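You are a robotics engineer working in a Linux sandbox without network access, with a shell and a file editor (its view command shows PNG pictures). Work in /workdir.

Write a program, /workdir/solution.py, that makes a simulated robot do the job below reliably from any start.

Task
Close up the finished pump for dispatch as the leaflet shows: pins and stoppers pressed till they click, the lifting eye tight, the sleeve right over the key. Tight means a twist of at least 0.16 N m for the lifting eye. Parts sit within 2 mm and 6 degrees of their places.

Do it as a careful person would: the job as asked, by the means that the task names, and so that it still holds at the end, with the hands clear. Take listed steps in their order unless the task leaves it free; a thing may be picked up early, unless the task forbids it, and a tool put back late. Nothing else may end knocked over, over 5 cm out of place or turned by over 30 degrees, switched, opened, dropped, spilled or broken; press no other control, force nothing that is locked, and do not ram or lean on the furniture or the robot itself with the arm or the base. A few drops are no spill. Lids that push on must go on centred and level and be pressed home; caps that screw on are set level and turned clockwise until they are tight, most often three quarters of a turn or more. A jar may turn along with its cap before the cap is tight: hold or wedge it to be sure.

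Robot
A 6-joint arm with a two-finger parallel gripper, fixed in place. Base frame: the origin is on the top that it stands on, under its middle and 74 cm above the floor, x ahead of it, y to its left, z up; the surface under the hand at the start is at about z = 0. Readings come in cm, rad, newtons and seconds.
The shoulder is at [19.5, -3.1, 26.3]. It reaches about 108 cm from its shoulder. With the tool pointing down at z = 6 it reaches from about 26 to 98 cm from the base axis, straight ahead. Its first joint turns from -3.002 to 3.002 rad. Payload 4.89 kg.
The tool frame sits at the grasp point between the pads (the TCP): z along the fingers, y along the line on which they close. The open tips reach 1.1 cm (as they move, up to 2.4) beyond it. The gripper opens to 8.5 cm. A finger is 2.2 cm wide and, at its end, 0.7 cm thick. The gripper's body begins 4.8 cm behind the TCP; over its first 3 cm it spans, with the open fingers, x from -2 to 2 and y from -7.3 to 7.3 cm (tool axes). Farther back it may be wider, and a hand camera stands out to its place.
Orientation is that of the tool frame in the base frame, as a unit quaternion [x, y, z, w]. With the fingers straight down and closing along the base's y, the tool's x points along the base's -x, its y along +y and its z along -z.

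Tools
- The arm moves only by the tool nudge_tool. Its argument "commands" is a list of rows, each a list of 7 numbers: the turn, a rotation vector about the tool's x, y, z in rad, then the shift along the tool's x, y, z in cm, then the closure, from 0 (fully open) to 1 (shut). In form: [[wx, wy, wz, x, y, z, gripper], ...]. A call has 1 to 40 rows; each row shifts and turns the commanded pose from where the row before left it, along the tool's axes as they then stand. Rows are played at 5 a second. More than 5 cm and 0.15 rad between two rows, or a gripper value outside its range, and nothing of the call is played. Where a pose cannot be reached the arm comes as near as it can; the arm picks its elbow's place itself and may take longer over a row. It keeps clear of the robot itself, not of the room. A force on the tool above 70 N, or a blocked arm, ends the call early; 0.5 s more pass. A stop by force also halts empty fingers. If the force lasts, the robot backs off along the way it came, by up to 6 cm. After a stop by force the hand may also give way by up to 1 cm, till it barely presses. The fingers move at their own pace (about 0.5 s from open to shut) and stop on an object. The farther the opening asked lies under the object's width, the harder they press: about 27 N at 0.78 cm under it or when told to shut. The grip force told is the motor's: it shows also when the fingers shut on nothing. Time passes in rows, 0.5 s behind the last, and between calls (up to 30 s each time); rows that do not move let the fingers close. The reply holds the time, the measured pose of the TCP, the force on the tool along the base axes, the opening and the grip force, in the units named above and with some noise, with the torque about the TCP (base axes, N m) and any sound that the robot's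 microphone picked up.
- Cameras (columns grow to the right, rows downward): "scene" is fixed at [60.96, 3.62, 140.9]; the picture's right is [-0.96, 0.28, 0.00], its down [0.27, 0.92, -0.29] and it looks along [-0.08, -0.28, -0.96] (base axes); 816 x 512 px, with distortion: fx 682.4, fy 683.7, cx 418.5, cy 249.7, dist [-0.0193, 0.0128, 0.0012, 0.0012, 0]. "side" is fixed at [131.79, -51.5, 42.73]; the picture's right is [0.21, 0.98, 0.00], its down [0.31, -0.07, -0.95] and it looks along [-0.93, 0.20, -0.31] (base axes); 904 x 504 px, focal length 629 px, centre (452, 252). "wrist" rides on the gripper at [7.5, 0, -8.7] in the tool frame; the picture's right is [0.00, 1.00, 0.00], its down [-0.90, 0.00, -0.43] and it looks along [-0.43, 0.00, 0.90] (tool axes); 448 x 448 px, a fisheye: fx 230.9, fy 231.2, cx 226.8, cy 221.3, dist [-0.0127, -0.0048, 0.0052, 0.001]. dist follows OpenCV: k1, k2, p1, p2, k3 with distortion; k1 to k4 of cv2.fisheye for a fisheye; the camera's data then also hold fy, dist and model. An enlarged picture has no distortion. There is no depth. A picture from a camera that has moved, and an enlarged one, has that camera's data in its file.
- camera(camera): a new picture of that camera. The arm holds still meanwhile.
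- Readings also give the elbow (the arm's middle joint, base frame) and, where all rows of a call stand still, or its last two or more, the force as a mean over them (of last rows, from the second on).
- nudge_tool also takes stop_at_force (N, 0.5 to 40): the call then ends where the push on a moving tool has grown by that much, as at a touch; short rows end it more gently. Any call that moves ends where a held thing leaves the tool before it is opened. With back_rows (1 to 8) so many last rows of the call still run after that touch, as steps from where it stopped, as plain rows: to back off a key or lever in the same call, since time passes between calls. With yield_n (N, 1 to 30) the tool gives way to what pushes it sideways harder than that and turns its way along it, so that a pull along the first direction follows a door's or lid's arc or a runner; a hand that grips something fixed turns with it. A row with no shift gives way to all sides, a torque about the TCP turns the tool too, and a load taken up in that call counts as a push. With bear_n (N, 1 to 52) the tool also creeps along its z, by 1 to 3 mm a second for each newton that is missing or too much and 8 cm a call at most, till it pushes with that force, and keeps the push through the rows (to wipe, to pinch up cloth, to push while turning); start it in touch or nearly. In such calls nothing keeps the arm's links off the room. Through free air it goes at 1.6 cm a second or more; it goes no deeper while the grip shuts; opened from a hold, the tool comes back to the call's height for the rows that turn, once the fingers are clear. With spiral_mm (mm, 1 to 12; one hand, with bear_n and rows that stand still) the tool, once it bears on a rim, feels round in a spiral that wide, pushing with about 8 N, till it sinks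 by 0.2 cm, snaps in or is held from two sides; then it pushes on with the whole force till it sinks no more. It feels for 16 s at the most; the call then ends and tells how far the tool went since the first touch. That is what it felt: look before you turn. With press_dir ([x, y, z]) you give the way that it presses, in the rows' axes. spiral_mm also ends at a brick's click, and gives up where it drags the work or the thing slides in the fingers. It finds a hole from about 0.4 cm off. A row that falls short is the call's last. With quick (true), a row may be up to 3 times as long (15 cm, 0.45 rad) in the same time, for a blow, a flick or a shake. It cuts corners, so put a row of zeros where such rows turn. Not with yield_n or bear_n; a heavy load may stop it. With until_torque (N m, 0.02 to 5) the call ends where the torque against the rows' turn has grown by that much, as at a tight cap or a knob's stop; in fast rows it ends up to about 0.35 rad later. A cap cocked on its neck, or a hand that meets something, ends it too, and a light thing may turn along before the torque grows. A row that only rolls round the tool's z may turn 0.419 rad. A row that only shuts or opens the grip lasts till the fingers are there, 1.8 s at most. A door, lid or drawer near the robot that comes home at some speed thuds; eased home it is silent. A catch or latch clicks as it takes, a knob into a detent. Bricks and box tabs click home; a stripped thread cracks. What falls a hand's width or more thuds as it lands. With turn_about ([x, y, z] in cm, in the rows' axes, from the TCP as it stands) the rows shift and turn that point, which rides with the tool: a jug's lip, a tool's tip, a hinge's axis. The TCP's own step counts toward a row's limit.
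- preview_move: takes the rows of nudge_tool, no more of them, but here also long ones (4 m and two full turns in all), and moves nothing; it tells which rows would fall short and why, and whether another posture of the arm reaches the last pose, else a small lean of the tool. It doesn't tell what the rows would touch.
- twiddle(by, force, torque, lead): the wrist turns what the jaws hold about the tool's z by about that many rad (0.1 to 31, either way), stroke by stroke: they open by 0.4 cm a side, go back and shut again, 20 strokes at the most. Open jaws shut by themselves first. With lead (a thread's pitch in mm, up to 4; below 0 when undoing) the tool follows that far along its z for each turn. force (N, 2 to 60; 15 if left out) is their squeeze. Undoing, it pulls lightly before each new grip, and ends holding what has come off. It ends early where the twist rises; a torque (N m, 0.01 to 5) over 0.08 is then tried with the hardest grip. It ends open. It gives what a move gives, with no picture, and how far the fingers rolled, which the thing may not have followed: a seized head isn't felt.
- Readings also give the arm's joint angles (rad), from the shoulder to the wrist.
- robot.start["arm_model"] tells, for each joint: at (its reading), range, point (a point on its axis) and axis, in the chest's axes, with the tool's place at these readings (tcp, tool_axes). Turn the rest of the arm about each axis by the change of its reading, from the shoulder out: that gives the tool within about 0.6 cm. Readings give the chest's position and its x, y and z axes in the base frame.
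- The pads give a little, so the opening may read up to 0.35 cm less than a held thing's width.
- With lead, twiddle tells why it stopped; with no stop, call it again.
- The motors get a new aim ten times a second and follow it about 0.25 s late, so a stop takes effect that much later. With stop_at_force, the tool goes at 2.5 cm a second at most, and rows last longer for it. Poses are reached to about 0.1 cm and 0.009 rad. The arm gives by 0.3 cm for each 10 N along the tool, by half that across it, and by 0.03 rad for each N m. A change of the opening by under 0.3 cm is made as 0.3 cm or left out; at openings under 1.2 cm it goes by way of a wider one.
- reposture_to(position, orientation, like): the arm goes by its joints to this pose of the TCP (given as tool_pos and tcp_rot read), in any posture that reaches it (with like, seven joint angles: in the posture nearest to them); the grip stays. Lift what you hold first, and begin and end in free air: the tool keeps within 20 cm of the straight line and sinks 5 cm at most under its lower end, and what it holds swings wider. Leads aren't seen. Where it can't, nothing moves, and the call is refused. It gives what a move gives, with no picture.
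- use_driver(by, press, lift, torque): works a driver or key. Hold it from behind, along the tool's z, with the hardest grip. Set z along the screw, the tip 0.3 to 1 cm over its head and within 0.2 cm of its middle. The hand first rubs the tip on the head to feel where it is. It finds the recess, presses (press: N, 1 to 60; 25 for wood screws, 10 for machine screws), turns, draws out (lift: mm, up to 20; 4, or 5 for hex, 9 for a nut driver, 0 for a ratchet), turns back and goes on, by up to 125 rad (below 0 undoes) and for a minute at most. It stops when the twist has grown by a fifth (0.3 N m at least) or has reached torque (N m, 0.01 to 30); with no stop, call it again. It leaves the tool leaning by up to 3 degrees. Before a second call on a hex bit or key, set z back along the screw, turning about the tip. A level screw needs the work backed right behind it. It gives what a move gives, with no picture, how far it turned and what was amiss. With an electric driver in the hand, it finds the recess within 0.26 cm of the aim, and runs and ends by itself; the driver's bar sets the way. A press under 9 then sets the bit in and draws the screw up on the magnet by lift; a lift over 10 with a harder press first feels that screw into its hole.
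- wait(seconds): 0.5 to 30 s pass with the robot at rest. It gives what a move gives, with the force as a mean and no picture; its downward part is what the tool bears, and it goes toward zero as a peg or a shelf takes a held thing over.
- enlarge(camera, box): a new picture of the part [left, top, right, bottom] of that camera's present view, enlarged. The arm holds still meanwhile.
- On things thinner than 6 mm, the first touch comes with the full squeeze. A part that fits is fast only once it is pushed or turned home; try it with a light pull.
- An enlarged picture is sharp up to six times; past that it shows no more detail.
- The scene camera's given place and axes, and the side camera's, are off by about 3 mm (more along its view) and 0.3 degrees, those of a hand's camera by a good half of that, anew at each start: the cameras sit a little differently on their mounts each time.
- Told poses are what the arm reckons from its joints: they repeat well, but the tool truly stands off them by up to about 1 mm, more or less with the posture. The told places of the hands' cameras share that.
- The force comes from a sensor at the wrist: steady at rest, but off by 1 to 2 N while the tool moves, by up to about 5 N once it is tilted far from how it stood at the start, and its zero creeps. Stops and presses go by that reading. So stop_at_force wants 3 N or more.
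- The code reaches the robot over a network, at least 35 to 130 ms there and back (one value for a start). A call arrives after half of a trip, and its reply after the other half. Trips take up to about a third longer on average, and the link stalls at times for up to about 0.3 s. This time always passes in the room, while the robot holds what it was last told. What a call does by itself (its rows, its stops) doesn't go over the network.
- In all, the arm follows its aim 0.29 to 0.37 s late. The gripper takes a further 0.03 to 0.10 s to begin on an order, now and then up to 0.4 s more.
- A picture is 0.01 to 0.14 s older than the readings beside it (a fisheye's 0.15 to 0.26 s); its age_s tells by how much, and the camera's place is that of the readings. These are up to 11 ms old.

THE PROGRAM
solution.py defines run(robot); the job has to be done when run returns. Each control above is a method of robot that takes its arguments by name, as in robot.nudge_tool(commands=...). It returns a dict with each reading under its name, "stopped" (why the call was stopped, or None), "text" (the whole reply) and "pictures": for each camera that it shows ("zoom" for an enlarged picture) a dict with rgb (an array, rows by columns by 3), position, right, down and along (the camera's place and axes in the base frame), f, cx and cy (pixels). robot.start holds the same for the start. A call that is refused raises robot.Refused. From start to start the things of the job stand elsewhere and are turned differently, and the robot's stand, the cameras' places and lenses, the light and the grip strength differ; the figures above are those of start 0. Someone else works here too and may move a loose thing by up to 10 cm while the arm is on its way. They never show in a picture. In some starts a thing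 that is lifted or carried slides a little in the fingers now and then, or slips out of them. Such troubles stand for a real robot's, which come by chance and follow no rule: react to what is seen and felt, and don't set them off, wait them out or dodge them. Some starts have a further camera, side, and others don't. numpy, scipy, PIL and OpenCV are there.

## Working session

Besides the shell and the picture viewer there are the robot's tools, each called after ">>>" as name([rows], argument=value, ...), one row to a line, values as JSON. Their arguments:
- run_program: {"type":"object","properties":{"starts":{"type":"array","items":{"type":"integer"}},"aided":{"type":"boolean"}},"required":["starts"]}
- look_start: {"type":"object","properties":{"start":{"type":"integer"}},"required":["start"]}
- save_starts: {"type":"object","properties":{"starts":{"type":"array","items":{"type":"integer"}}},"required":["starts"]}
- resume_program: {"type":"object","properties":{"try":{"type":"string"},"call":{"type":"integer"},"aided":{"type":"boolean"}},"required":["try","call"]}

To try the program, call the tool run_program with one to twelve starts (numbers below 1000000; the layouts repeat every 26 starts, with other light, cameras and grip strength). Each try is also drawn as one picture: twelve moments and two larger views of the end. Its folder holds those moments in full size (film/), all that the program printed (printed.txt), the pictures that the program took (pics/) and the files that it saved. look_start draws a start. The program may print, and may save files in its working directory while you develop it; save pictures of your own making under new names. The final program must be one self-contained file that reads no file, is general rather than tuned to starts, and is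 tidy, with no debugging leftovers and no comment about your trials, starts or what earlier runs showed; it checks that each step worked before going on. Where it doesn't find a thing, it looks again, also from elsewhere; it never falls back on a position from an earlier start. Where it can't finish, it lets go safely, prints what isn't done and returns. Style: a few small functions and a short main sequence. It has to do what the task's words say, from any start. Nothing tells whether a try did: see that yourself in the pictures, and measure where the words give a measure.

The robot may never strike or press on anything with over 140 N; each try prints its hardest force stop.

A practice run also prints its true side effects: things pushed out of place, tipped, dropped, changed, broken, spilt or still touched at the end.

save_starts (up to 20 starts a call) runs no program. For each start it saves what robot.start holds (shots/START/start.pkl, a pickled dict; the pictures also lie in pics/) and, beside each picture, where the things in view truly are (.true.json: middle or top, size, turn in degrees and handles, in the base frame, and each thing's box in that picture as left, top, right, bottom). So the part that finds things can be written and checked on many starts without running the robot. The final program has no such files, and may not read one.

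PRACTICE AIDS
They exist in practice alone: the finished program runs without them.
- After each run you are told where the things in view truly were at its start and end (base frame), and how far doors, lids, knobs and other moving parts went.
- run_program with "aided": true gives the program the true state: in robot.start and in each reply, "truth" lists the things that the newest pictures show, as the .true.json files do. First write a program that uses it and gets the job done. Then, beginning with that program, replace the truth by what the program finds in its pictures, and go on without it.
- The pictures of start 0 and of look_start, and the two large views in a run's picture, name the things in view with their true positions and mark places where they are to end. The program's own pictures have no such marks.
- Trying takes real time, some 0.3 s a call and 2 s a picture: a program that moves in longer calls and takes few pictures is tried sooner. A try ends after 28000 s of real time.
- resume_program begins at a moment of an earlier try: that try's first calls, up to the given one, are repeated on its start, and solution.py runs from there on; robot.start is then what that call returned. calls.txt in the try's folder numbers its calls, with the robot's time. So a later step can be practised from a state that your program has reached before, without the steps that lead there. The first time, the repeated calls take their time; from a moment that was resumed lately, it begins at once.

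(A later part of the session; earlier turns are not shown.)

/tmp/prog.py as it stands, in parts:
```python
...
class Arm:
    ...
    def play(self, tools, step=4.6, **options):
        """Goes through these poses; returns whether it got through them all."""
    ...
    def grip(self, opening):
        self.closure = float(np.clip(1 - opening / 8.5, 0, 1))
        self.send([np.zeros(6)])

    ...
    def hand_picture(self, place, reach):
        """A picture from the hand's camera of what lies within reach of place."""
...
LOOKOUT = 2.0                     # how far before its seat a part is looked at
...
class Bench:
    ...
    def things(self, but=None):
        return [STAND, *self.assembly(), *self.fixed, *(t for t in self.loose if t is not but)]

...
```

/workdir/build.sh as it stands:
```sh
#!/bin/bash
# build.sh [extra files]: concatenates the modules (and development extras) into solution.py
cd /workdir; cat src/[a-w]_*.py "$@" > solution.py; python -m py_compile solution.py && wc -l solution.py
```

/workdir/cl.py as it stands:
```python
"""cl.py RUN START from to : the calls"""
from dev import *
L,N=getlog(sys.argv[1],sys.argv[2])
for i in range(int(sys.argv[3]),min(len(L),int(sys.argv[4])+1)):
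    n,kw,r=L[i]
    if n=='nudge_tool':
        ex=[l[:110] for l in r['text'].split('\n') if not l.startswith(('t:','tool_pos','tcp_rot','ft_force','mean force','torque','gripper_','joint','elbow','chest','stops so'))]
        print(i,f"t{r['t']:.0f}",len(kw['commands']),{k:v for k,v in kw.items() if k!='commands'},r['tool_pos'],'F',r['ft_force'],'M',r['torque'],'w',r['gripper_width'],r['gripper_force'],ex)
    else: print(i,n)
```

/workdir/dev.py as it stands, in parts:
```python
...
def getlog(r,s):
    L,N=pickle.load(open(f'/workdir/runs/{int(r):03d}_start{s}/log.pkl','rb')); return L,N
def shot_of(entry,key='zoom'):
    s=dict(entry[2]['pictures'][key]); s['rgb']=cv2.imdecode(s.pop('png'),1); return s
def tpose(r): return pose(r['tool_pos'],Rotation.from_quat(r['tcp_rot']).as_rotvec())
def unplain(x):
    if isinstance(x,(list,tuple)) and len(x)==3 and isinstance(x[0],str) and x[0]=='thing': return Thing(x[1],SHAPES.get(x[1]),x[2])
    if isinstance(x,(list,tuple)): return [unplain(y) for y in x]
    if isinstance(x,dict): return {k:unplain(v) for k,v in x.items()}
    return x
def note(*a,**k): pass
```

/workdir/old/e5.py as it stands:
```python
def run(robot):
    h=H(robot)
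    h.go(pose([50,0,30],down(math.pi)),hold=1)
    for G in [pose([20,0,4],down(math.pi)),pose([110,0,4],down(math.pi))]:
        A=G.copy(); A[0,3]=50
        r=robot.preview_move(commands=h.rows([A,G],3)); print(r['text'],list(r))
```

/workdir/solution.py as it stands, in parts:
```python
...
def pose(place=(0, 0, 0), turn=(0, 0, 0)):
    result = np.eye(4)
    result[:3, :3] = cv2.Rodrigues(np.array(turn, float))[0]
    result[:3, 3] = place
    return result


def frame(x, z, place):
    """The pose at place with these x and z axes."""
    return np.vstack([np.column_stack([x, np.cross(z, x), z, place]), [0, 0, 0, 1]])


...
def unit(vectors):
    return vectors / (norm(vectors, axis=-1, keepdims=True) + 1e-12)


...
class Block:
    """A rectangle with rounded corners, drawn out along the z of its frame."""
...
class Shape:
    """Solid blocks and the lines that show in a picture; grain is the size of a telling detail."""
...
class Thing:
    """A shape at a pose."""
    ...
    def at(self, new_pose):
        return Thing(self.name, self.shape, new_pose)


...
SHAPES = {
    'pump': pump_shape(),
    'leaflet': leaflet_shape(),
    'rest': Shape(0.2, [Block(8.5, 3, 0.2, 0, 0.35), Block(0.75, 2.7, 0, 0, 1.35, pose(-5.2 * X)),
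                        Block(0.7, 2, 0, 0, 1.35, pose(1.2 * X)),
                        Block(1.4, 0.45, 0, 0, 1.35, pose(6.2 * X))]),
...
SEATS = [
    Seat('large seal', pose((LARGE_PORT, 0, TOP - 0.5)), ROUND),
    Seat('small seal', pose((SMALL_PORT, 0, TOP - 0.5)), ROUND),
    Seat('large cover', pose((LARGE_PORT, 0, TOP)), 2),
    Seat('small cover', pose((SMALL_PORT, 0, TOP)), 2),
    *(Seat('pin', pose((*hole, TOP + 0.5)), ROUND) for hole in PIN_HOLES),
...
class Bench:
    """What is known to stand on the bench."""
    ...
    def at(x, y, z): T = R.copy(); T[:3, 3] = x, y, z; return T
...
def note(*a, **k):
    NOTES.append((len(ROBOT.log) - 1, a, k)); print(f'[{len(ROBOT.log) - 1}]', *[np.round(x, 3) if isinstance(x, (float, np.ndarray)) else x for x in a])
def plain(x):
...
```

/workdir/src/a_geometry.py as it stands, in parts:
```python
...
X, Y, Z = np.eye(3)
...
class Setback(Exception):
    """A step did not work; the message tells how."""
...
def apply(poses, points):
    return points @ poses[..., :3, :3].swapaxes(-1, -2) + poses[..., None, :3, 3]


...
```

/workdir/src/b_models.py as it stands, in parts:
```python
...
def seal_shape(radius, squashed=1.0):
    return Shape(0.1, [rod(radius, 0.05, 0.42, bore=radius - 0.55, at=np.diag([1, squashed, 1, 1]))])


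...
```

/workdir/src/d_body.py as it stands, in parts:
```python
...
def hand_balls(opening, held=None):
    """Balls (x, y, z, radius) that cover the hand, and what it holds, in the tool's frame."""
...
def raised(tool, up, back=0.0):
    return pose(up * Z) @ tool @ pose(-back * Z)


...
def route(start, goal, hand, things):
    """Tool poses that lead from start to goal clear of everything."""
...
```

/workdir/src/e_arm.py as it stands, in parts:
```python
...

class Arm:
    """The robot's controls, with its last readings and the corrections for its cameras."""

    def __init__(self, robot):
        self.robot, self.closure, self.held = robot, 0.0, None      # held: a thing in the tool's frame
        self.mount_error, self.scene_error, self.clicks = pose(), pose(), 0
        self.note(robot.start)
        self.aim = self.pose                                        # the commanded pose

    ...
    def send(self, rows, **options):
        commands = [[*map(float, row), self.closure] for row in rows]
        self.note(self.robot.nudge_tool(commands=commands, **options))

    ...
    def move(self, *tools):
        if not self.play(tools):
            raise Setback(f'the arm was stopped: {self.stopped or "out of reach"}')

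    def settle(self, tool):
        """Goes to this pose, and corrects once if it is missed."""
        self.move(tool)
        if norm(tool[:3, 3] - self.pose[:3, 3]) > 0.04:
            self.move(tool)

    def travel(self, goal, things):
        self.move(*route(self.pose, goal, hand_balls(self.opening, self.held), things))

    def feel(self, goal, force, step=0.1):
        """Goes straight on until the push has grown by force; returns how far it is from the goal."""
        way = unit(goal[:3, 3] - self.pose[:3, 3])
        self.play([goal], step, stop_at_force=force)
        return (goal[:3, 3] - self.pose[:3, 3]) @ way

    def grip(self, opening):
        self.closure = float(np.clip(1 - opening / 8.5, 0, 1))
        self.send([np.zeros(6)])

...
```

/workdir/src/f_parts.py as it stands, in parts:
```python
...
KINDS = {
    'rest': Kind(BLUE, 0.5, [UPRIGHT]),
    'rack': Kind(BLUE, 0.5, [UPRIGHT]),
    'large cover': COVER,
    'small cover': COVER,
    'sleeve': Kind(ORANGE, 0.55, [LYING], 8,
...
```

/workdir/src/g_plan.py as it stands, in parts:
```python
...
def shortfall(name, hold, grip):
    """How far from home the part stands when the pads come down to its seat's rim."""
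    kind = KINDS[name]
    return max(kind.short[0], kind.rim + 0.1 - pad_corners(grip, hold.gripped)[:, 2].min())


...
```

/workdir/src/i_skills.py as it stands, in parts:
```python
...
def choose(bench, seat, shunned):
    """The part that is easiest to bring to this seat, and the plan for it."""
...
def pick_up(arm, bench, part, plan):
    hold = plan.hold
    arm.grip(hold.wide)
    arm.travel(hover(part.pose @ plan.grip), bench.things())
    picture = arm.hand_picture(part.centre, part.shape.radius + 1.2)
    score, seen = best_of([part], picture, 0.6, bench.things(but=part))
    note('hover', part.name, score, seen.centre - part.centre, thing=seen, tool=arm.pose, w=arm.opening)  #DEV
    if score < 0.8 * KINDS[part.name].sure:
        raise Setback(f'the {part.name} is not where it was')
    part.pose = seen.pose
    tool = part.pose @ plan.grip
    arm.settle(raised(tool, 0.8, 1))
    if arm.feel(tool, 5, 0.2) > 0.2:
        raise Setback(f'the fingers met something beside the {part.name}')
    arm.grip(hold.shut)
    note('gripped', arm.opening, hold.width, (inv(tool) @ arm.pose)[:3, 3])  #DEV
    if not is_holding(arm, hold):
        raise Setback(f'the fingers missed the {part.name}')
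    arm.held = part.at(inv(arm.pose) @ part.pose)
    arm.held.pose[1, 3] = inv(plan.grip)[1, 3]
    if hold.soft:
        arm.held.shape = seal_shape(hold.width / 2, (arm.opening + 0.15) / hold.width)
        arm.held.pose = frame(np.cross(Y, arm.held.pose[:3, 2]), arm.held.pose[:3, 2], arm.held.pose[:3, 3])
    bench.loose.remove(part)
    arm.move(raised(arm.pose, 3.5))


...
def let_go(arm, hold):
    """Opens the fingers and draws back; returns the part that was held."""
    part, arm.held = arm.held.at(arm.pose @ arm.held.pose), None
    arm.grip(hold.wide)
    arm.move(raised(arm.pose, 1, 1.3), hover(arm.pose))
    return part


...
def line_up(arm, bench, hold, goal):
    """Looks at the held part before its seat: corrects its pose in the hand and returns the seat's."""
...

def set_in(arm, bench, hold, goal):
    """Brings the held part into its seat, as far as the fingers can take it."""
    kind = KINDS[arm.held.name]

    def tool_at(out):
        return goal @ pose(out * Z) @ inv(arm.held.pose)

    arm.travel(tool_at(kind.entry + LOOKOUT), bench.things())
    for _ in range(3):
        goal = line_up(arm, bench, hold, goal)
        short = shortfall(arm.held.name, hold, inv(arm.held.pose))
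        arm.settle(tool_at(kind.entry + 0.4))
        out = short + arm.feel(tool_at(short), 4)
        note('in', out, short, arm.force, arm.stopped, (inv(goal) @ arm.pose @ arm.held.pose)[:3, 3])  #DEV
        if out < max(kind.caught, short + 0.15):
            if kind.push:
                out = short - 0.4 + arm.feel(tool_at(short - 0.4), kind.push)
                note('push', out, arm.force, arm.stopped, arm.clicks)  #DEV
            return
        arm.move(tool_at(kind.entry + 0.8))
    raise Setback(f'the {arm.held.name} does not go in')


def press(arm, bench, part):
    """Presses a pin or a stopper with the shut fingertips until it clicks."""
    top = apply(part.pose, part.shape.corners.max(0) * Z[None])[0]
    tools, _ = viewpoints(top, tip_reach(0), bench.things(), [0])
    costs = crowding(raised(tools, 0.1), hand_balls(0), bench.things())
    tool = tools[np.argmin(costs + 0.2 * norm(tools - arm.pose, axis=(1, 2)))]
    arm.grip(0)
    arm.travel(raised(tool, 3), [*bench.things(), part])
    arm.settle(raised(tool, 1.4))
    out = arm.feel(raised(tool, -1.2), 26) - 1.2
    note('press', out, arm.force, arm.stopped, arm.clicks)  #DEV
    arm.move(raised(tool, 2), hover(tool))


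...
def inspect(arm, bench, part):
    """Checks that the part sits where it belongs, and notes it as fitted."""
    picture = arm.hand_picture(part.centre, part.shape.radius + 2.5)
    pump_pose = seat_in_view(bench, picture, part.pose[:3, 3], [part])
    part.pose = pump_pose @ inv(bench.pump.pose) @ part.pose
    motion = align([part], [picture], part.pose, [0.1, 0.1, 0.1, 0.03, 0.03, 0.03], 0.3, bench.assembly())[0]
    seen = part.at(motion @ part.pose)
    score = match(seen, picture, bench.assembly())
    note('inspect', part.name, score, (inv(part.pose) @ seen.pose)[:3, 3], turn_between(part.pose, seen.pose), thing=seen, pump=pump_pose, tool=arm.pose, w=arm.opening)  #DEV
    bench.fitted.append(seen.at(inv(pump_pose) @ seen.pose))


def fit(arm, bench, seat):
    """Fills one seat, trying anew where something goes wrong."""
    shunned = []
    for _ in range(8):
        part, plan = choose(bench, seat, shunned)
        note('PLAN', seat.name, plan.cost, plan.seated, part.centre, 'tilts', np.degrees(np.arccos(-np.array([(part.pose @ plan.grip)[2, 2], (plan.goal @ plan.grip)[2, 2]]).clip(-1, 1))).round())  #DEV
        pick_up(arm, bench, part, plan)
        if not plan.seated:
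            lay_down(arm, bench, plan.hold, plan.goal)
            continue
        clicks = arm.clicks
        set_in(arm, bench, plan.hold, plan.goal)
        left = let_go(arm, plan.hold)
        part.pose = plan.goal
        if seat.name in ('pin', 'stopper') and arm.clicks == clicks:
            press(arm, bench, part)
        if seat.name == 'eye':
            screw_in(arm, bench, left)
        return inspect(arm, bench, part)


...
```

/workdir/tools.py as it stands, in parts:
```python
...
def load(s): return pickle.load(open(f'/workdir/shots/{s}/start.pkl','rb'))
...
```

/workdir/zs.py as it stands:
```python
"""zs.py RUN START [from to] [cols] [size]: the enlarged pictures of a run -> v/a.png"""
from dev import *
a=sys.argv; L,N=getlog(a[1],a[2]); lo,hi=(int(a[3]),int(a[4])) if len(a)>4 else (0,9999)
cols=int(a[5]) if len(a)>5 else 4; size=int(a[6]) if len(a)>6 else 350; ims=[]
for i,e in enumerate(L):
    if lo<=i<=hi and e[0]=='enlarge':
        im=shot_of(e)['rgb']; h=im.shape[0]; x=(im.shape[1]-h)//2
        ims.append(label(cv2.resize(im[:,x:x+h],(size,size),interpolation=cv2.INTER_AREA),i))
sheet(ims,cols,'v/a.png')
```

```bash
cd /workdir; python - <<'E'
def sub(f,a,b,n=1):
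    s=open(f).read(); assert s.count(a)>=1,(f,a); open(f,'w').write(s.replace(a,b) if n==0 else s.replace(a,b,n))
sub('src/i_skills.py',"frame(np.cross(Y, arm.held.pose[:3, 2]),","frame(unit(np.cross(Y, arm.held.pose[:3, 2])),")
sub('src/i_skills.py',"part, arm.held = arm.held.at(arm.pose @ arm.held.pose), None","part, arm.held = Thing(arm.held.name, SHAPES[arm.held.name], arm.pose @ arm.held.pose), None")
E
cat > x/log.py <<'E'


import pickle, time, traceback, base64
class Logged:
    def __init__(s, robot):
        s._r, s.start, s.Refused = robot, dict(robot.start), robot.Refused
        s.log = [('start', {}, s.pack(robot.start))] * (1 + (RESUME['call'] if 'RESUME' in globals() else 0))
    def pack(s, reply):
        out = {k: v for k, v in reply.items() if k != 'pictures'}; out['pictures'] = {}
        for k, p in (reply.get('pictures') or {}).items():
            out['pictures'][k] = {**{a: b for a, b in p.items() if a != 'rgb'}, 'png': cv2.imencode('.png', p['rgb'], [cv2.IMWRITE_PNG_COMPRESSION, 1])[1]}
        return out
    def __getattr__(s, name):
        def call(**kw):
            reply = getattr(s._r, name)(**kw); s.log.append((name, kw, s.pack(reply))); return reply
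        return call
NOTES, LINES = [], []
def note(*a, **k):
    NOTES.append((len(ROBOT.log) - 1, a, plain(k)))
    LINES.append(' '.join([f'[{len(ROBOT.log) - 1}]', *[str(np.round(x, 2) if isinstance(x, (float, np.ndarray)) else x) for x in a]]))
_print = print
def print(*a): _print(f'[{len(ROBOT.log) - 1}]', *a); note('PRINT', *a)
def plain(x):
    if isinstance(x, Thing):
        b = x.shape.blocks[0]
        return ('thing', x.name, x.pose.copy(), (b.half_x, b.half_y, b.at[1, 1]))
    if isinstance(x, (list, tuple)): return [plain(y) for y in x]
    if isinstance(x, dict): return {k: plain(v) for k, v in x.items()}
    return x.copy() if isinstance(x, np.ndarray) else x
def unplain(x):
    if isinstance(x, (list, tuple)) and len(x) >= 3 and isinstance(x[0], str) and x[0] == 'thing':
        shape = Shape(1, plain=[Block(x[3][0], x[3][1], 1, 0, 14)]) if x[1] == 'bin' else seal_shape(x[3][0], x[3][2]) if 'seal' in x[1] and len(x) > 3 else SHAPES.get(x[1])
        return Thing(x[1], shape, x[2])
    if isinstance(x, (list, tuple)): return [unplain(y) for y in x]
    if isinstance(x, dict): return {k: unplain(v) for k, v in x.items()}
    return x
_fill, _take_stock, _run, ALL_SEATS = fill, take_stock, run, list(SEATS)
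def fill(arm, bench, seat):
    lenses = {k: {**{a: b for a, b in p.items() if a != 'rgb'}, 'shape': p['rgb'].shape} for k, p in ROBOT.start['pictures'].items()}
    note('STATE', ALL_SEATS.index(seat), seat.name, round(time.process_time()), state=dict(arm={k: v for k, v in vars(arm).items() if k != 'robot'}, bench=vars(bench), lenses=lenses))
    if 'RESUME' in globals() and ALL_SEATS.index(seat) > RESUME['last']: raise KeyboardInterrupt
    return _fill(arm, bench, seat)
def take_stock(arm):
    if 'RESUME' not in globals(): return _take_stock(arm)
    state = unplain(RESUME['state']); vars(arm).update(state['arm']); bench = Bench(**state['bench'])
    if 'experiment' in globals(): experiment(arm, bench); raise KeyboardInterrupt
    return bench
def run(robot):
    global ROBOT
    np.set_printoptions(precision=3, suppress=True, linewidth=200)
    ROBOT = Logged(robot); t0 = time.process_time()
    if 'RESUME' in globals():
        ROBOT.start = dict(tool_pos=[0, 0, 0], tcp_rot=[0, 0, 0, 1], ft_force=[0] * 3, torque=[0] * 3, gripper_width=0, gripper_force=0, pictures={k: {**p, 'rgb': np.zeros(p['shape'])} for k, p in RESUME['state']['lenses'].items()})
        del SEATS[:RESUME['seat']]
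    try:
        _run(ROBOT)
    except KeyboardInterrupt: pass
    except Exception:
        print(traceback.format_exc()[-900:])
    finally:
        pickle.dump((ROBOT.log, NOTES), open('log.pkl', 'wb')); open('notes.txt', 'w').write('\n'.join(LINES) + '\n'); _print('calls', len(ROBOT.log), 'cpu', round(time.process_time() - t0))
E
cat > mk.py <<'E'
"""mk.py RUN START SEAT [LAST] [extra files]: builds a solution.py that resumes at that seat"""
import sys,pickle,base64,os
r,s,seat=map(int,sys.argv[1:4]); last=int(sys.argv[4]) if len(sys.argv)>4 else 99
L,N=pickle.load(open(f'/workdir/runs/{r:03d}_start{s}/log.pkl','rb'))
i,a,k=[n for n in N if n[1][0]=='STATE' and n[1][1]==seat][-1]
open('x/res.py','w').write(f"\n\nimport pickle, base64\nRESUME = pickle.loads(base64.b64decode({base64.b64encode(pickle.dumps(dict(call=i,seat=seat,last=last,state=k['state'])))!r}))\n")
os.system('./build.sh x/res.py '+' '.join(sys.argv[5:])+' x/log.py'); print(f'resume {r:03d}_start{s} call {i}')
E
python - <<'E'
s=open('/workdir/dev.py').read()
i=s.index('def unplain'); j=s.index('def note(')
l=open('/workdir/x/log.py').read(); u=l[l.index('def unplain'):l.index('_fill, _take')]
open('/workdir/dev.py','w').write(s[:i]+u+s[j:])
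s=open('/workdir/src/i_skills.py').read()
s=s.replace("def fit(arm, bench, seat):","def fill(arm, bench, seat):").replace("        fit(arm, bench, seat)","        fill(arm, bench, seat)")
open('/workdir/src/i_skills.py','w').write(s)
E
./build.sh x/log.py
```

```text
1428 solution.py
```

>>> run_program(starts=[7])

```text
start 7: the program ran to its end; ended at 232 s after 126 calls; force stops 0; side effects: dp pin is still touched; picture: runs/017_start7/film.png
truly, at the start (base frame, cm): large port seal middle [46.3, -15.4, 1.7], turned -11.0 degrees; large port cover middle [30.5, -13.1, 1.5], turned 153.0 degrees; small port seal middle [52.6, -16.6, 1.7], turned -11.0 degrees; small port cover middle [55.0, 11.5, 1.5], turned -101.0 degrees; shaft key middle [57.5, -17.6, 1.9], turned -11.0 degrees; shaft sleeve middle [33.4, 6.5, 2.5], turned -98.0 degrees; push pin middle [63.6, -14.1, 0.7], turned 84.0 degrees; push pin middle [80.4, -20.8, 1.9], turned 1.0 degrees; push pin middle [84.2, -20.7, 1.9], turned 1.0 degrees; push pin middle [79.9, -9.9, 0.7], turned 128.0 degrees; push pin middle [69.0, -21.2, 0.7], turned -75.0 degrees; push pin middle [77.5, -0.7, 0.7], turned 131.0 degrees; dust stopper middle [71.4, 5.1, 1.1], turned 33.0 degrees; dust stopper middle [84.3, -0.3, 1.1], turned 3.0 degrees; lifting eye middle [88.0, -18.7, 3.6], turned 91.0 degrees; seal rest middle [51.4, -16.4, 0.7], turned -11.0 degrees
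truly, at the end (base frame, cm): large port seal middle [57.7, -12.8, 0.5], turned 142.0 degrees; large port cover middle [62.2, -4.5, 13.9], turned -180.0 degrees; small port seal middle [50.2, -4.5, 12.9], turned 85.0 degrees; small port cover middle [50.2, -4.5, 13.9], turned 0.0 degrees; shaft key middle [57.5, -17.6, 1.9], turned -11.0 degrees; shaft sleeve middle [33.4, 6.5, 2.5], turned -98.0 degrees; push pin middle [63.6, -14.1, 0.7], turned 84.0 degrees; push pin middle [60.4, -8.1, 15.7], turned 46.0 degrees; push pin middle [84.2, -20.7, 1.9], turned 1.0 degrees; push pin middle [79.9, -9.9, 0.7], turned 128.0 degrees; push pin middle [69.0, -21.2, 0.7], turned -75.0 degrees; push pin middle [77.5, -0.7, 0.7], turned 131.0 degrees; dust stopper middle [71.4, 5.1, 1.1], turned 33.0 degrees; dust stopper middle [84.3, -0.3, 1.1], turned 3.0 degrees; lifting eye middle [88.0, -18.7, 3.6], turned 91.0 degrees; finished pump middle [55.0, -4.5, 6.6], turned 0.0 degrees
[126] Traceback (most recent call last):
  File "solution.py", line 1423, in run
    _run(ROBOT)
    ~~~~^^^^^^^
  File "solution.py", line 1366, in run
    fill(arm, bench, seat)
    ~~~~^^^^^^^^^^^^^^^^^^
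  File "solution.py", line 1409, in fill
    return _fill(arm, bench, seat)
  File "solution.py", line 1352, in fill
    set_in(arm, bench, plan.hold, plan.goal)
    ~~~~~~^^^^^^^^^^^^^^^^^^^^^^^^^^^^^^^^^^
  File "solution.py", line 1285, in set_in
    raise Setback(f'the {arm.held.name} does not go in')
<run_path>.Setback: the pin does not go in

calls 127 cpu 59
```

```bash
cd /workdir; grep -v confirm runs/017_start7/notes.txt | cut -c1-220 | head -60; python vw.py 17 7 'line,inspect,hover pin' 4 400
```

```text
[3] leaflet 0.75 [49.54 29.64 -0.  ]
[15] pump [55.   -4.52 -0.  ] [ 0.4   0.34 -0.21]
[41] STATE 0 large seal 53
[41] PLAN large seal 1.3 True [ 46.24 -15.37   1.64] tilts [15. 15.]
[44] hover large seal 0.95 [ 0.   -0.03  0.  ]
[48] gripped 3.25 4.8 [ 0.06 -0.   -0.02]
[51] line large seal 0.41 hand [-0.04  0.04  0.06] [-0.01  0.03  0.04] pump [ 0.07 -0.01  0.05]
[53] in 0.93 0.95 [-0.6  0.4  0.9] None [-0.09 -0.06  0.92]
[56] inspect large seal 0.69 [-0.09  0.06  0.06] [-0.01 -0.02  0.01]
[56] STATE 1 small seal 55
[56] PLAN small seal 1.59 True [ 52.5  -16.59   1.64] tilts [30. 30.]
[59] hover small seal 0.95 [-0.   -0.09 -0.  ]
[63] gripped 2.49 3.4 [0.08 0.06 0.06]
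[66] line small seal 0.89 hand [0.03 0.08 0.01] [-0.01 -0.02 -0.03] pump [ 0.03  0.02 -0.  ]
[69] in 0.96 1.0 [ 0.9 -1.1 -0.4] None [-0.04  0.02  1.02]
[72] inspect small seal 0.93 [0.04 0.11 0.11] [-0.02  0.   -0.  ]
[72] STATE 2 large cover 56
[72] PLAN large cover 0.69 True [ 30.5  -13.05   1.45] tilts [15. 15.]
[75] hover large cover 0.95 [-0.07 -0.05 -0.  ]
[78] gripped 2.0 2 [0.03 0.01 0.02]
[81] line large cover 0.87 hand [-0.05  0.04 -0.05] [-0.01 -0.01 -0.01] pump [ 0.04 -0.    0.05]
[84] in 0.01 0 [-0.3 -0.6  2.1] None [-0.01 -0.07  0.02]
[85] push -0.01 [ 0.6 -0.8  0.7] stopped in row 6: the force on the tool changed by as much as was asked; the commanded pose now lies on the row's line, as far along as the tool got 0
[88] inspect large cover 0.96 [ 0.02 -0.04  0.08] [ 0.01  0.   -0.01]
[88] STATE 3 small cover 56
[88] PLAN small cover 0.34 True [55.01 11.39  1.45] tilts [0. 0.]
[91] hover small cover 0.96 [0.02 0.06 0.01]
[94] gripped 1.91 2 [-0.04  0.01 -0.03]
[97] line small cover 0.82 hand [-0.12  0.13  0.02] [0.   0.01 0.01] pump [ 0.01  0.05 -0.01]
[99] in 0.06 0 [ 0.  -0.4  0.6] None [ 0.03 -0.03  0.06]
[100] push 0.03 [-0.2 -0.3  1.6] stopped in row 5: the force on the tool changed by as much as was asked; the commanded pose now lies on the row's line, as far along as the tool got 0
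[103] inspect small cover 0.95 [-0.01  0.03 -0.  ] [ 0.01 -0.    0.  ]
[103] STATE 4 pin 57
[103] PLAN pin 0.45 True [ 80.23 -20.76   1.9 ] tilts [15. 15.]
[106] hover pin 0.91 [ 0.15 -0.03  0.  ]
[110] gripped 1.39 1.4 [-0.08  0.02  0.01]
[113] line pin 0.45 hand [-0.09  0.09  0.04] [-0.    0.02  0.02] pump [ 0.04  0.02 -0.12]
[116] in 1.38 0 [0.1 1.5 1.8] stopped in row 8: the force on the tool changed by as much as was asked; the commanded pose now lies on the row's line, as far along as the tool got [ 0.03 -0.03  1.38]
[118] line pin 0.54 hand [-0.02  0.01  0.01] [-0.   -0.01 -0.  ] pump [ 0.03 -0.04 -0.06]
[120] in 1.44 0 [-0.1  0.7  1.6] stopped in row 8: the force on the tool changed by as much as was asked; the commanded pose now lies on the row's line, as far along as the tool got [-0.05 -0.03  1.44]
[122] line pin 0.53 hand [-0.02  0.   -0.01] [-0.    0.01  0.  ] pump [ 0.03 -0.04 -0.04]
[125] in 1.62 0 [0. 0. 2.] stopped in row 8: the force on the tool changed by as much as was asked; the commanded pose now lies on the row's line, as far along as the tool got [ 0.03 -0.01  1.62]
[126] PRINT Traceback (most recent call last):
  File "solution.py", line 1423, in run
    _run(ROBOT)
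    ~~~~^^^^^^^
  File "solution.py", line 1366, in run
    fill(arm, bench, seat)
    ~~~~^^^^^^^^^^^^^^^^^^
  File "solution.py", line 1409, in fill
    return _fill(arm, bench, seat)
  File "solution.py", line 1352, in fill
    set_in(arm, bench, plan.hold, plan.goal)
    ~~~~~~^^^^^^^^^^^^^^^^^^^^^^^^^^^^^^^^^^
  File "solution.py", line 1285, in set_in
    raise Setback(f'the {arm.held.name} does not go in')
<run_path>.Setback: the pin does not go in
```

View /workdir/v/a.png

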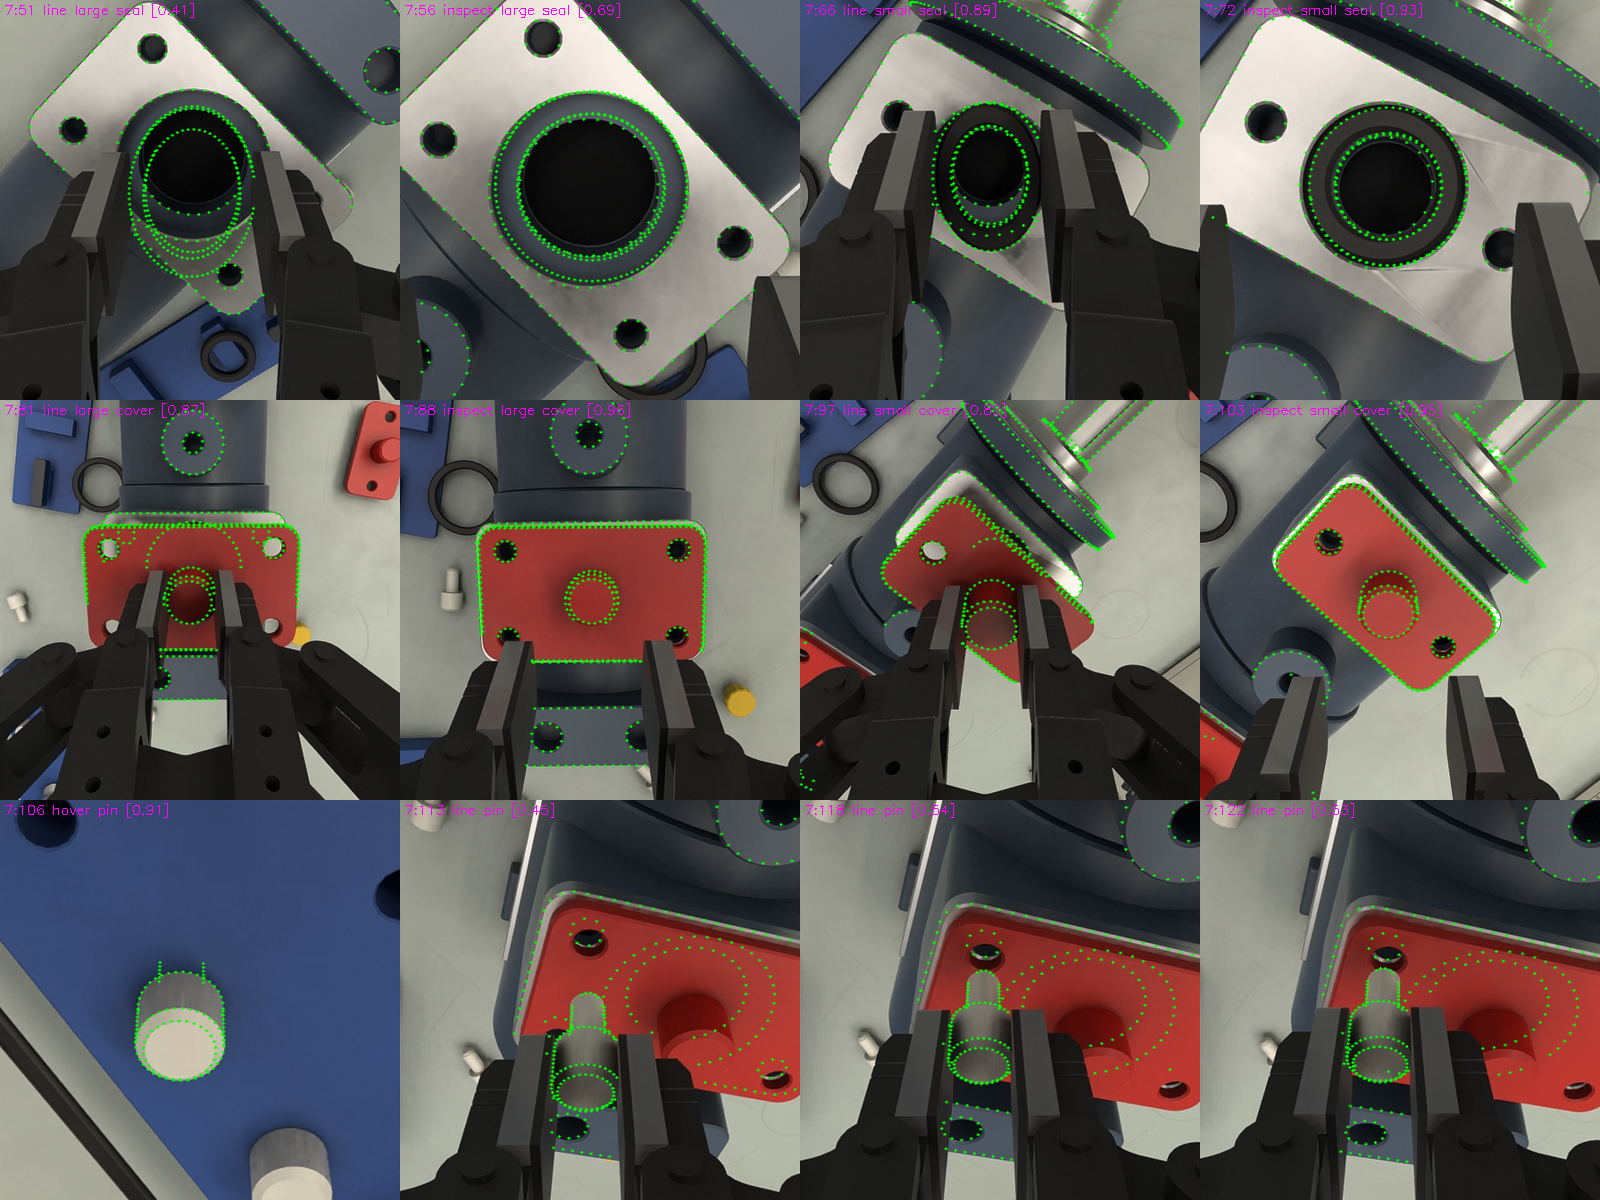

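```bash
cd /workdir; python cl.py 17 7 44 53; python cl.py 17 7 62 69; python - <<'E'
import sys; sys.path.insert(0,'/workdir')
from dev import *
L,N=getlog(17,7)
print(np.array(L[50][1]['commands']).round(2))
E
ls runs/017_start7/film
```

```text
44 enlarge
45 t108 3 {} [46.43, -16.01, 5.25] F [-0.4, 0.4, 0.6] M [-0.06, -0.05, -0.03] w 5.31 0.0 []
46 t109 2 {} [46.49, -16.13, 5.14] F [-0.2, 0.6, 1.1] M [-0.13, -0.04, -0.02] w 5.31 0.0 []
47 t112 10 {'stop_at_force': 5} [46.38, -15.75, 3.45] F [0.2, 0.3, 1.0] M [-0.07, 0.02, 0.01] w 5.31 0.2 []
48 t113 1 {} [46.38, -15.77, 3.49] F [-0.5, 0.1, 1.1] M [-0.03, -0.07, -0.02] w 3.25 1.7 []
49 t114 2 {} [46.41, -15.77, 7.01] F [0.1, 0.2, -0.6] M [0.0, 0.03, -0.02] w 3.25 1.8 []
50 t118 15 {} [61.87, -4.9, 17.31] F [-1.0, -0.3, 0.8] M [0.02, -0.12, -0.03] w 3.36 0.0 []
51 enlarge
52 t119 2 {} [61.97, -4.78, 15.82] F [-1.0, 0.3, 1.4] M [-0.08, -0.1, -0.04] w 3.36 0.0 []
53 t120 2 {'stop_at_force': 4} [61.98, -4.65, 15.84] F [-0.6, 0.4, 0.9] M [-0.06, -0.07, -0.03] w 3.36 0.1 []
62 t134 10 {'stop_at_force': 5} [52.7, -17.07, 3.64] F [-0.5, 0.6, 1.3] M [-0.13, -0.1, -0.04] w 3.97 0.1 []
63 t135 1 {} [52.7, -17.07, 3.65] F [-0.4, 0.2, 1.8] M [-0.12, -0.1, -0.03] w 2.49 2.0 []
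64 t136 2 {} [52.73, -17.15, 7.14] F [-0.5, 0.4, 0.4] M [-0.07, -0.08, -0.06] w 2.44 1.8 []
65 t141 22 {} [50.53, -4.31, 17.51] F [0.8, -1.5, -0.8] M [0.15, 0.15, -0.11] w 2.44 2.0 []
66 enlarge
67 t142 2 {} [50.57, -4.33, 15.82] F [1.0, -1.7, -0.9] M [0.18, 0.18, -0.1] w 2.44 2.2 []
68 t143 2 {} [50.7, -4.25, 15.82] F [1.1, -1.6, -0.6] M [0.11, 0.2, -0.1] w 2.44 1.9 []
69 t145 3 {'stop_at_force': 4} [50.59, -4.31, 15.93] F [0.9, -1.1, -0.4] M [0.11, 0.14, -0.07] w 2.44 2.1 []
[[-0.    0.    0.    0.    0.    0.    0.6 ]
 [-0.02 -0.02  0.09  0.3   1.59 -1.72  0.6 ]
 [-0.02 -0.02  0.09  0.57  1.56 -1.75  0.6 ]
 [-0.02 -0.01  0.09  0.84  1.49 -1.77  0.6 ]
 [-0.02 -0.01  0.09  1.09  1.37 -1.8   0.6 ]
 [-0.02 -0.01  0.09  1.32  1.22 -1.82  0.6 ]
 [-0.02 -0.    0.09  1.53  1.02 -1.84  0.6 ]
 [ 0.    0.    0.    0.    0.    0.    0.6 ]
 [-0.02  0.    0.09  1.15  1.05  0.48  0.6 ]
 [-0.02  0.01  0.09  1.29  0.87  0.51  0.6 ]
 [-0.02  0.01  0.09  1.41  0.68  0.53  0.6 ]
 [-0.02  0.01  0.09  1.51  0.47  0.55  0.6 ]
 [-0.02  0.02  0.09  1.57  0.24  0.57  0.6 ]
 [-0.02  0.02  0.09  1.59  0.01  0.59  0.6 ]
 [ 0.    0.    0.    0.    0.    0.    0.6 ]]
00_0s.png
01_18s.png
02_48s.png
03_62s.png
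04_83s.png
05_97s.png
06_119s.png
07_136s.png
08_163s.png
09_182s.png
10_215s.png
11_232s.png
```

```bash
cd /workdir; cat > x/e4.py <<'E'


def say(arm, t):
    r = [e for e in ROBOT.log if e[0] == 'nudge_tool'][-1][2]; print(t, r['tool_pos'], r['ft_force'], r['gripper_width'], r['gripper_force'], arm.stopped)
def experiment(arm, bench):
    def pic(): arm.hand_picture(apply(arm.pose, 1.5 * Z[None])[0], 4.5)
    part, plan = choose(bench, SEATS[0], [])
    pick_up(arm, bench, part, plan); say(arm, 'up'); pic()
    T = arm.pose
    arm.robot.wait(seconds=10); arm.grip(plan.hold.shut); say(arm, 'wait'); pic()
    arm.play([pose((0, -8, 0)) @ T, T]); say(arm, 'y'); pic()
    arm.play([pose((-8, -2, 0)) @ T, T]); say(arm, 'x'); pic()
    arm.play([raised(T, 12), T]); say(arm, 'z'); pic()
    arm.play([raised(T, 12), raised(T, 12) @ pose(turn=Z), raised(T, 12), T]); say(arm, 'roll'); pic()
    tools = route(arm.pose, plan.goal @ pose(2.5 * Z) @ inv(arm.held.pose), hand_balls(arm.opening, arm.held), bench.things())
    for k in range(0, len(tools), 3):
        arm.play(tools[k:k + 3]); say(arm, 'route'); pic()
E
python mk.py 17 7 0 0 x/e4.py
```

```text
1449 solution.py
resume 017_start7 call 41
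```

>>> resume_program(try="017_start7", call=41)

```text
start 7: the program ran to its end; ended at 145 s after 30 calls; force stops 0; side effects: dp inlet seal is still touched; picture: runs/018_start7/film.png
truly, at the start (base frame, cm): large port seal middle [46.3, -15.4, 1.7], turned -11.0 degrees; large port cover middle [30.5, -13.1, 1.5], turned 153.0 degrees; small port seal middle [52.6, -16.6, 1.7], turned -11.0 degrees; small port cover middle [55.0, 11.5, 1.5], turned -101.0 degrees; shaft key middle [57.5, -17.6, 1.9], turned -11.0 degrees; shaft sleeve middle [33.4, 6.5, 2.5], turned -98.0 degrees; push pin middle [63.6, -14.1, 0.7], turned 84.0 degrees; push pin middle [80.4, -20.8, 1.9], turned 1.0 degrees; push pin middle [84.2, -20.7, 1.9], turned 1.0 degrees; push pin middle [79.9, -9.9, 0.7], turned 128.0 degrees; push pin middle [69.0, -21.2, 0.7], turned -75.0 degrees; push pin middle [77.5, -0.7, 0.7], turned 131.0 degrees; dust stopper middle [71.4, 5.1, 1.1], turned 33.0 degrees; dust stopper middle [84.3, -0.3, 1.1], turned 3.0 degrees; lifting eye middle [88.0, -18.7, 3.6], turned 91.0 degrees; seal rest middle [51.4, -16.4, 0.7], turned -11.0 degrees
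truly, at the end (base frame, cm): large port seal middle [62.2, -4.5, 15.5], turned -77.0 degrees; large port cover middle [30.5, -13.1, 1.5], turned 153.0 degrees; small port seal middle [52.6, -16.6, 1.7], turned -11.0 degrees; small port cover middle [55.0, 11.5, 1.5], turned -101.0 degrees; shaft key middle [57.5, -17.6, 1.9], turned -11.0 degrees; shaft sleeve middle [33.4, 6.5, 2.5], turned -98.0 degrees; push pin middle [63.6, -14.1, 0.7], turned 84.0 degrees; push pin middle [80.4, -20.8, 1.9], turned 1.0 degrees; push pin middle [84.2, -20.7, 1.9], turned 1.0 degrees; push pin middle [79.9, -9.9, 0.7], turned 128.0 degrees; push pin middle [69.0, -21.2, 0.7], turned -75.0 degrees; push pin middle [77.5, -0.7, 0.7], turned 131.0 degrees; dust stopper middle [71.4, 5.1, 1.1], turned 33.0 degrees; dust stopper middle [84.3, -0.3, 1.1], turned 3.0 degrees; lifting eye middle [88.0, -18.7, 3.6], turned 91.0 degrees; finished pump middle [55.0, -4.5, 6.6], turned 0.0 degrees
[49] up [46.33, -15.8, 6.95] [-0.1, 0.5, -0.2] 3.28 1.7 None
[52] wait [46.33, -15.8, 6.94] [0.1, 0.0, -0.5] 3.28 1.4 None
[54] y [46.31, -15.79, 6.95] [-0.2, -0.2, 0.2] 3.28 1.6 None
[56] x [46.42, -15.82, 6.94] [-0.6, -0.4, 0.3] 3.28 1.9 None
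[58] z [46.24, -15.78, 7.01] [0.1, 0.2, 0.6] 3.28 1.8 None
[60] roll [46.32, -15.83, 6.94] [0.3, 0.0, 0.7] 3.28 1.6 None
[62] route [49.42, -14.96, 10.5] [0.0, 0.0, -0.7] 3.28 1.5 None
[64] route [53.47, -12.65, 16.36] [-0.7, 0.2, 0.5] 3.28 1.4 None
[66] route [55.96, -10.68, 18.31] [-1.0, -0.8, 0.6] 3.28 1.0 None
[68] route [59.59, -7.32, 17.56] [-0.5, 0.1, 0.7] 3.28 1.0 None
[70] route [61.87, -4.82, 17.34] [-0.8, 0.4, 0.7] 3.28 1.5 None
calls 72 cpu 2
```

```bash
cd /workdir; python zs.py 18 7 45 199 6 280
```

```text
(no output)
```

View /workdir/v/a.png

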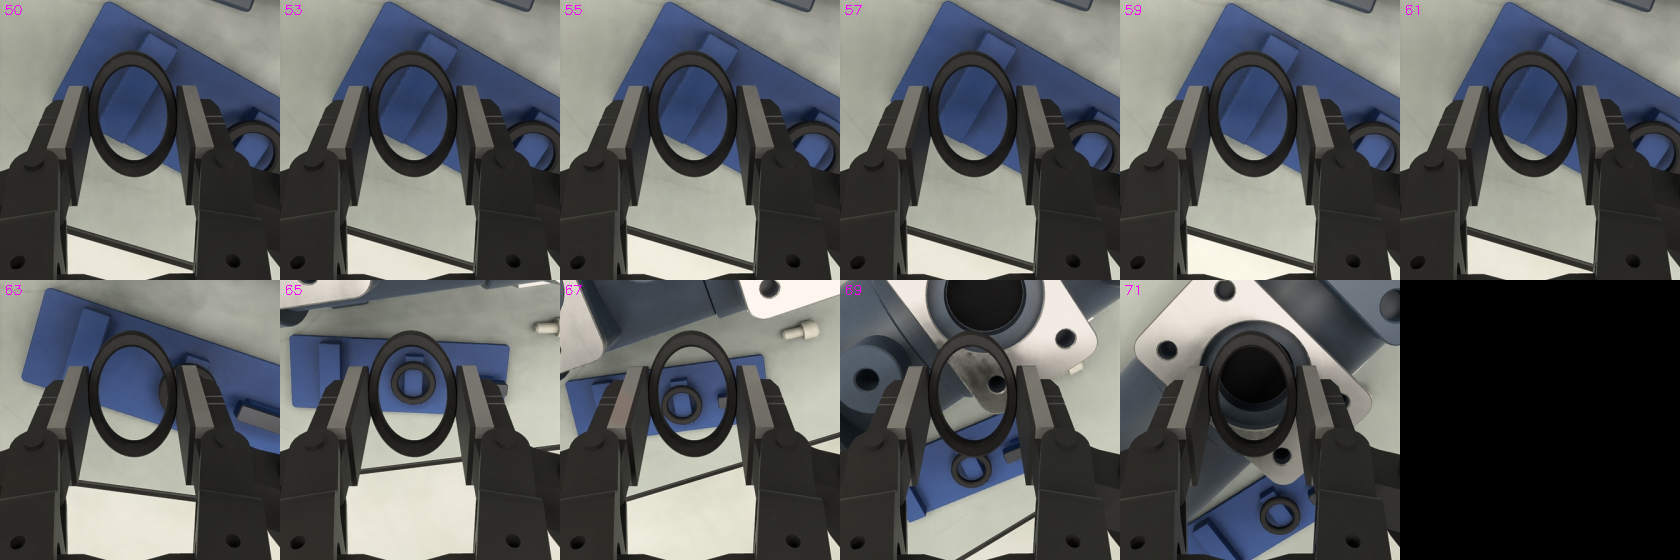

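```bash
cd /workdir; python - <<'E'
import sys; sys.path.insert(0,'/workdir')
from dev import *
L,N=getlog(17,7)
rows=L[50][1]['commands']
open('x/e5.py','w').write(f'''
def run(robot):
    rows={rows!r}
    back=[[-v for v in r[:6]]+r[6:] for r in rows[::-1]]
    robot.wait(seconds=2)
    for k in range(6):
        r=robot.nudge_tool(commands=back if k%2 else rows); print(r['tool_pos'],r['gripper_width'],r['gripper_force'],r['stopped'])
        if k==1: break
''')
E
cp x/e5.py solution.py
```

```text
(no output)
```

>>> resume_program(try="017_start7", call=49)

```text
start 7: the program ran to its end; ended at 124 s after 3 calls; force stops 0; side effects: dp inlet seal is still touched; picture: runs/019_start7/film.png
truly, at the start (base frame, cm): large port seal middle [46.3, -15.4, 1.7], turned -11.0 degrees; large port cover middle [30.5, -13.1, 1.5], turned 153.0 degrees; small port seal middle [52.6, -16.6, 1.7], turned -11.0 degrees; small port cover middle [55.0, 11.5, 1.5], turned -101.0 degrees; shaft key middle [57.5, -17.6, 1.9], turned -11.0 degrees; shaft sleeve middle [33.4, 6.5, 2.5], turned -98.0 degrees; push pin middle [63.6, -14.1, 0.7], turned 84.0 degrees; push pin middle [80.4, -20.8, 1.9], turned 1.0 degrees; push pin middle [84.2, -20.7, 1.9], turned 1.0 degrees; push pin middle [79.9, -9.9, 0.7], turned 128.0 degrees; push pin middle [69.0, -21.2, 0.7], turned -75.0 degrees; push pin middle [77.5, -0.7, 0.7], turned 131.0 degrees; dust stopper middle [71.4, 5.1, 1.1], turned 33.0 degrees; dust stopper middle [84.3, -0.3, 1.1], turned 3.0 degrees; lifting eye middle [88.0, -18.7, 3.6], turned 91.0 degrees; seal rest middle [51.4, -16.4, 0.7], turned -11.0 degrees
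truly, at the end (base frame, cm): large port seal middle [45.4, -14.0, 5.1], turned -12.0 degrees; large port cover middle [30.5, -13.1, 1.5], turned 153.0 degrees; small port seal middle [52.6, -16.6, 1.7], turned -11.0 degrees; small port cover middle [55.0, 11.5, 1.5], turned -101.0 degrees; shaft key middle [57.5, -17.6, 1.9], turned -11.0 degrees; shaft sleeve middle [33.4, 6.5, 2.5], turned -98.0 degrees; push pin middle [63.6, -14.1, 0.7], turned 84.0 degrees; push pin middle [80.4, -20.8, 1.9], turned 1.0 degrees; push pin middle [84.2, -20.7, 1.9], turned 1.0 degrees; push pin middle [79.9, -9.9, 0.7], turned 128.0 degrees; push pin middle [69.0, -21.2, 0.7], turned -75.0 degrees; push pin middle [77.5, -0.7, 0.7], turned 131.0 degrees; dust stopper middle [71.4, 5.1, 1.1], turned 33.0 degrees; dust stopper middle [84.3, -0.3, 1.1], turned 3.0 degrees; lifting eye middle [88.0, -18.7, 3.6], turned 91.0 degrees; seal rest middle [51.4, -16.4, 0.7], turned -11.0 degrees
[61.9, -4.87, 17.24] 3.25 1.5 None
[45.47, -14.39, 6.94] 3.25 1.2 None
```

```bash
cd /workdir; python - <<'E'
def sub(f,a,b,n=1):
    s=open(f).read(); assert s.count(a)>=1,(f,a); open(f,'w').write(s.replace(a,b) if n==0 else s.replace(a,b,n))
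f='src/i_skills.py'
s=open(f).read()
i=s.index('def set_in'); j=s.index('def press')
s=s[:i]+'''def set_in(arm, bench, hold, goal):
    """Brings the held part into its seat, as far as the fingers can take it."""
    kind = KINDS[arm.held.name]

    def tool_at(out):
        return goal @ pose(out * Z) @ inv(arm.held.pose)

    def is_in():
        note('in', (inv(goal) @ arm.pose @ arm.held.pose)[:3, 3], short, arm.force, bool(arm.stopped), arm.clicks)  #DEV
        return (inv(goal) @ arm.pose @ arm.held.pose)[2, 3] < max(kind.caught, short + 0.15)

    for _ in range(3):
        arm.travel(tool_at(kind.entry + LOOKOUT), bench.things())
        goal = line_up(arm, bench, hold, goal)
        short = shortfall(arm.held.name, hold, inv(arm.held.pose))
        arm.settle(tool_at(kind.entry + 0.5))
        arm.feel(tool_at(short - GIVE * kind.push), max(4, kind.push))
        if kind.push and not is_in():
            arm.feel_round(-goal[:3, 2], kind.push)
        if is_in():
            return
        arm.move(tool_at(kind.entry + LOOKOUT))
    raise Setback(f'the {arm.held.name} does not go in')


'''+s[j:]
open(f,'w').write(s)
sub(f,"if seat.name in ('pin', 'stopper') and arm.clicks == clicks:","if seat.name in ('pin', 'stopper'):")
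sub(f,"        clicks = arm.clicks\n","")
sub(f,"arm.stopped, arm.clicks)  #DEV\n    arm.move(raised(tool, 2)","bool(arm.stopped), arm.clicks)  #DEV\n    arm.move(raised(tool, 2)")
sub(f,"    bench.fitted.append(seen.at(inv(pump_pose) @ seen.pose))","    bench.fitted.append(part.at(inv(pump_pose) @ part.pose))")
sub('src/e_arm.py','''    def grip(self''','''    def feel_round(self, way, force):
        """Bears on a rim in this direction and feels round for the hole."""
        self.send(np.zeros((3, 6)), bear_n=force, spiral_mm=4, press_dir=[*map(float, way @ self.pose[:3, :3])])
        note('spiral', self.text[-300:])  #DEV
        self.aim = self.pose

    def grip(self''')
sub('src/e_arm.py','class Arm:','GIVE = 0.03                       # how far the arm gives for each newton\n\n\nclass Arm:')
E
python mk.py 17 7 4
```

```text
1442 solution.py
resume 017_start7 call 103
```

>>> resume_program(try="017_start7", call=103)

```text
start 7: the program ran to its end; ended at 894 s after 312 calls; force stops 0; side effects: none; picture: runs/020_start7/film.png
truly, at the start (base frame, cm): large port seal middle [46.3, -15.4, 1.7], turned -11.0 degrees; large port cover middle [30.5, -13.1, 1.5], turned 153.0 degrees; small port seal middle [52.6, -16.6, 1.7], turned -11.0 degrees; small port cover middle [55.0, 11.5, 1.5], turned -101.0 degrees; shaft key middle [57.5, -17.6, 1.9], turned -11.0 degrees; shaft sleeve middle [33.4, 6.5, 2.5], turned -98.0 degrees; push pin middle [63.6, -14.1, 0.7], turned 84.0 degrees; push pin middle [80.4, -20.8, 1.9], turned 1.0 degrees; push pin middle [84.2, -20.7, 1.9], turned 1.0 degrees; push pin middle [79.9, -9.9, 0.7], turned 128.0 degrees; push pin middle [69.0, -21.2, 0.7], turned -75.0 degrees; push pin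 middle [77.5, -0.7, 0.7], turned 131.0 degrees; dust stopper middle [71.4, 5.1, 1.1], turned 33.0 degrees; dust stopper middle [84.3, -0.3, 1.1], turned 3.0 degrees; lifting eye middle [88.0, -18.7, 3.6], turned 91.0 degrees; seal rest middle [51.4, -16.4, 0.7], turned -11.0 degrees
truly, at the end (base frame, cm): large port seal middle [62.2, -4.5, 12.9], turned -73.0 degrees; large port cover middle [62.2, -4.5, 13.9], turned 180.0 degrees; small port seal middle [50.2, -4.5, 12.9], turned 84.0 degrees; small port cover middle [50.2, -4.5, 13.9], turned -1.0 degrees; shaft key middle [41.8, -4.5, 7.8], turned 0.0 degrees; shaft sleeve middle [41.3, -4.5, 6.1], turned 0.0 degrees; push pin middle [50.2, -1.6, 13.5], turned -7.0 degrees; push pin middle [60.4, -8.0, 13.5], turned 46.0 degrees; push pin middle [60.4, -1.0, 13.5], turned -75.0 degrees; push pin middle [64.0, -1.0, 13.5], turned 29.0 degrees; push pin middle [64.0, -8.0, 14.1], turned -90.0 degrees; push pin middle [50.2, -7.4, 13.5], turned -106.0 degrees; dust stopper middle [68.6, -2.4, 13.4], turned 151.0 degrees; dust stopper middle [68.6, -6.6, 13.4], turned 46.0 degrees; lifting eye middle [55.8, -4.5, 14.7], turned -171.0 degrees
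calls 416 cpu 16
```

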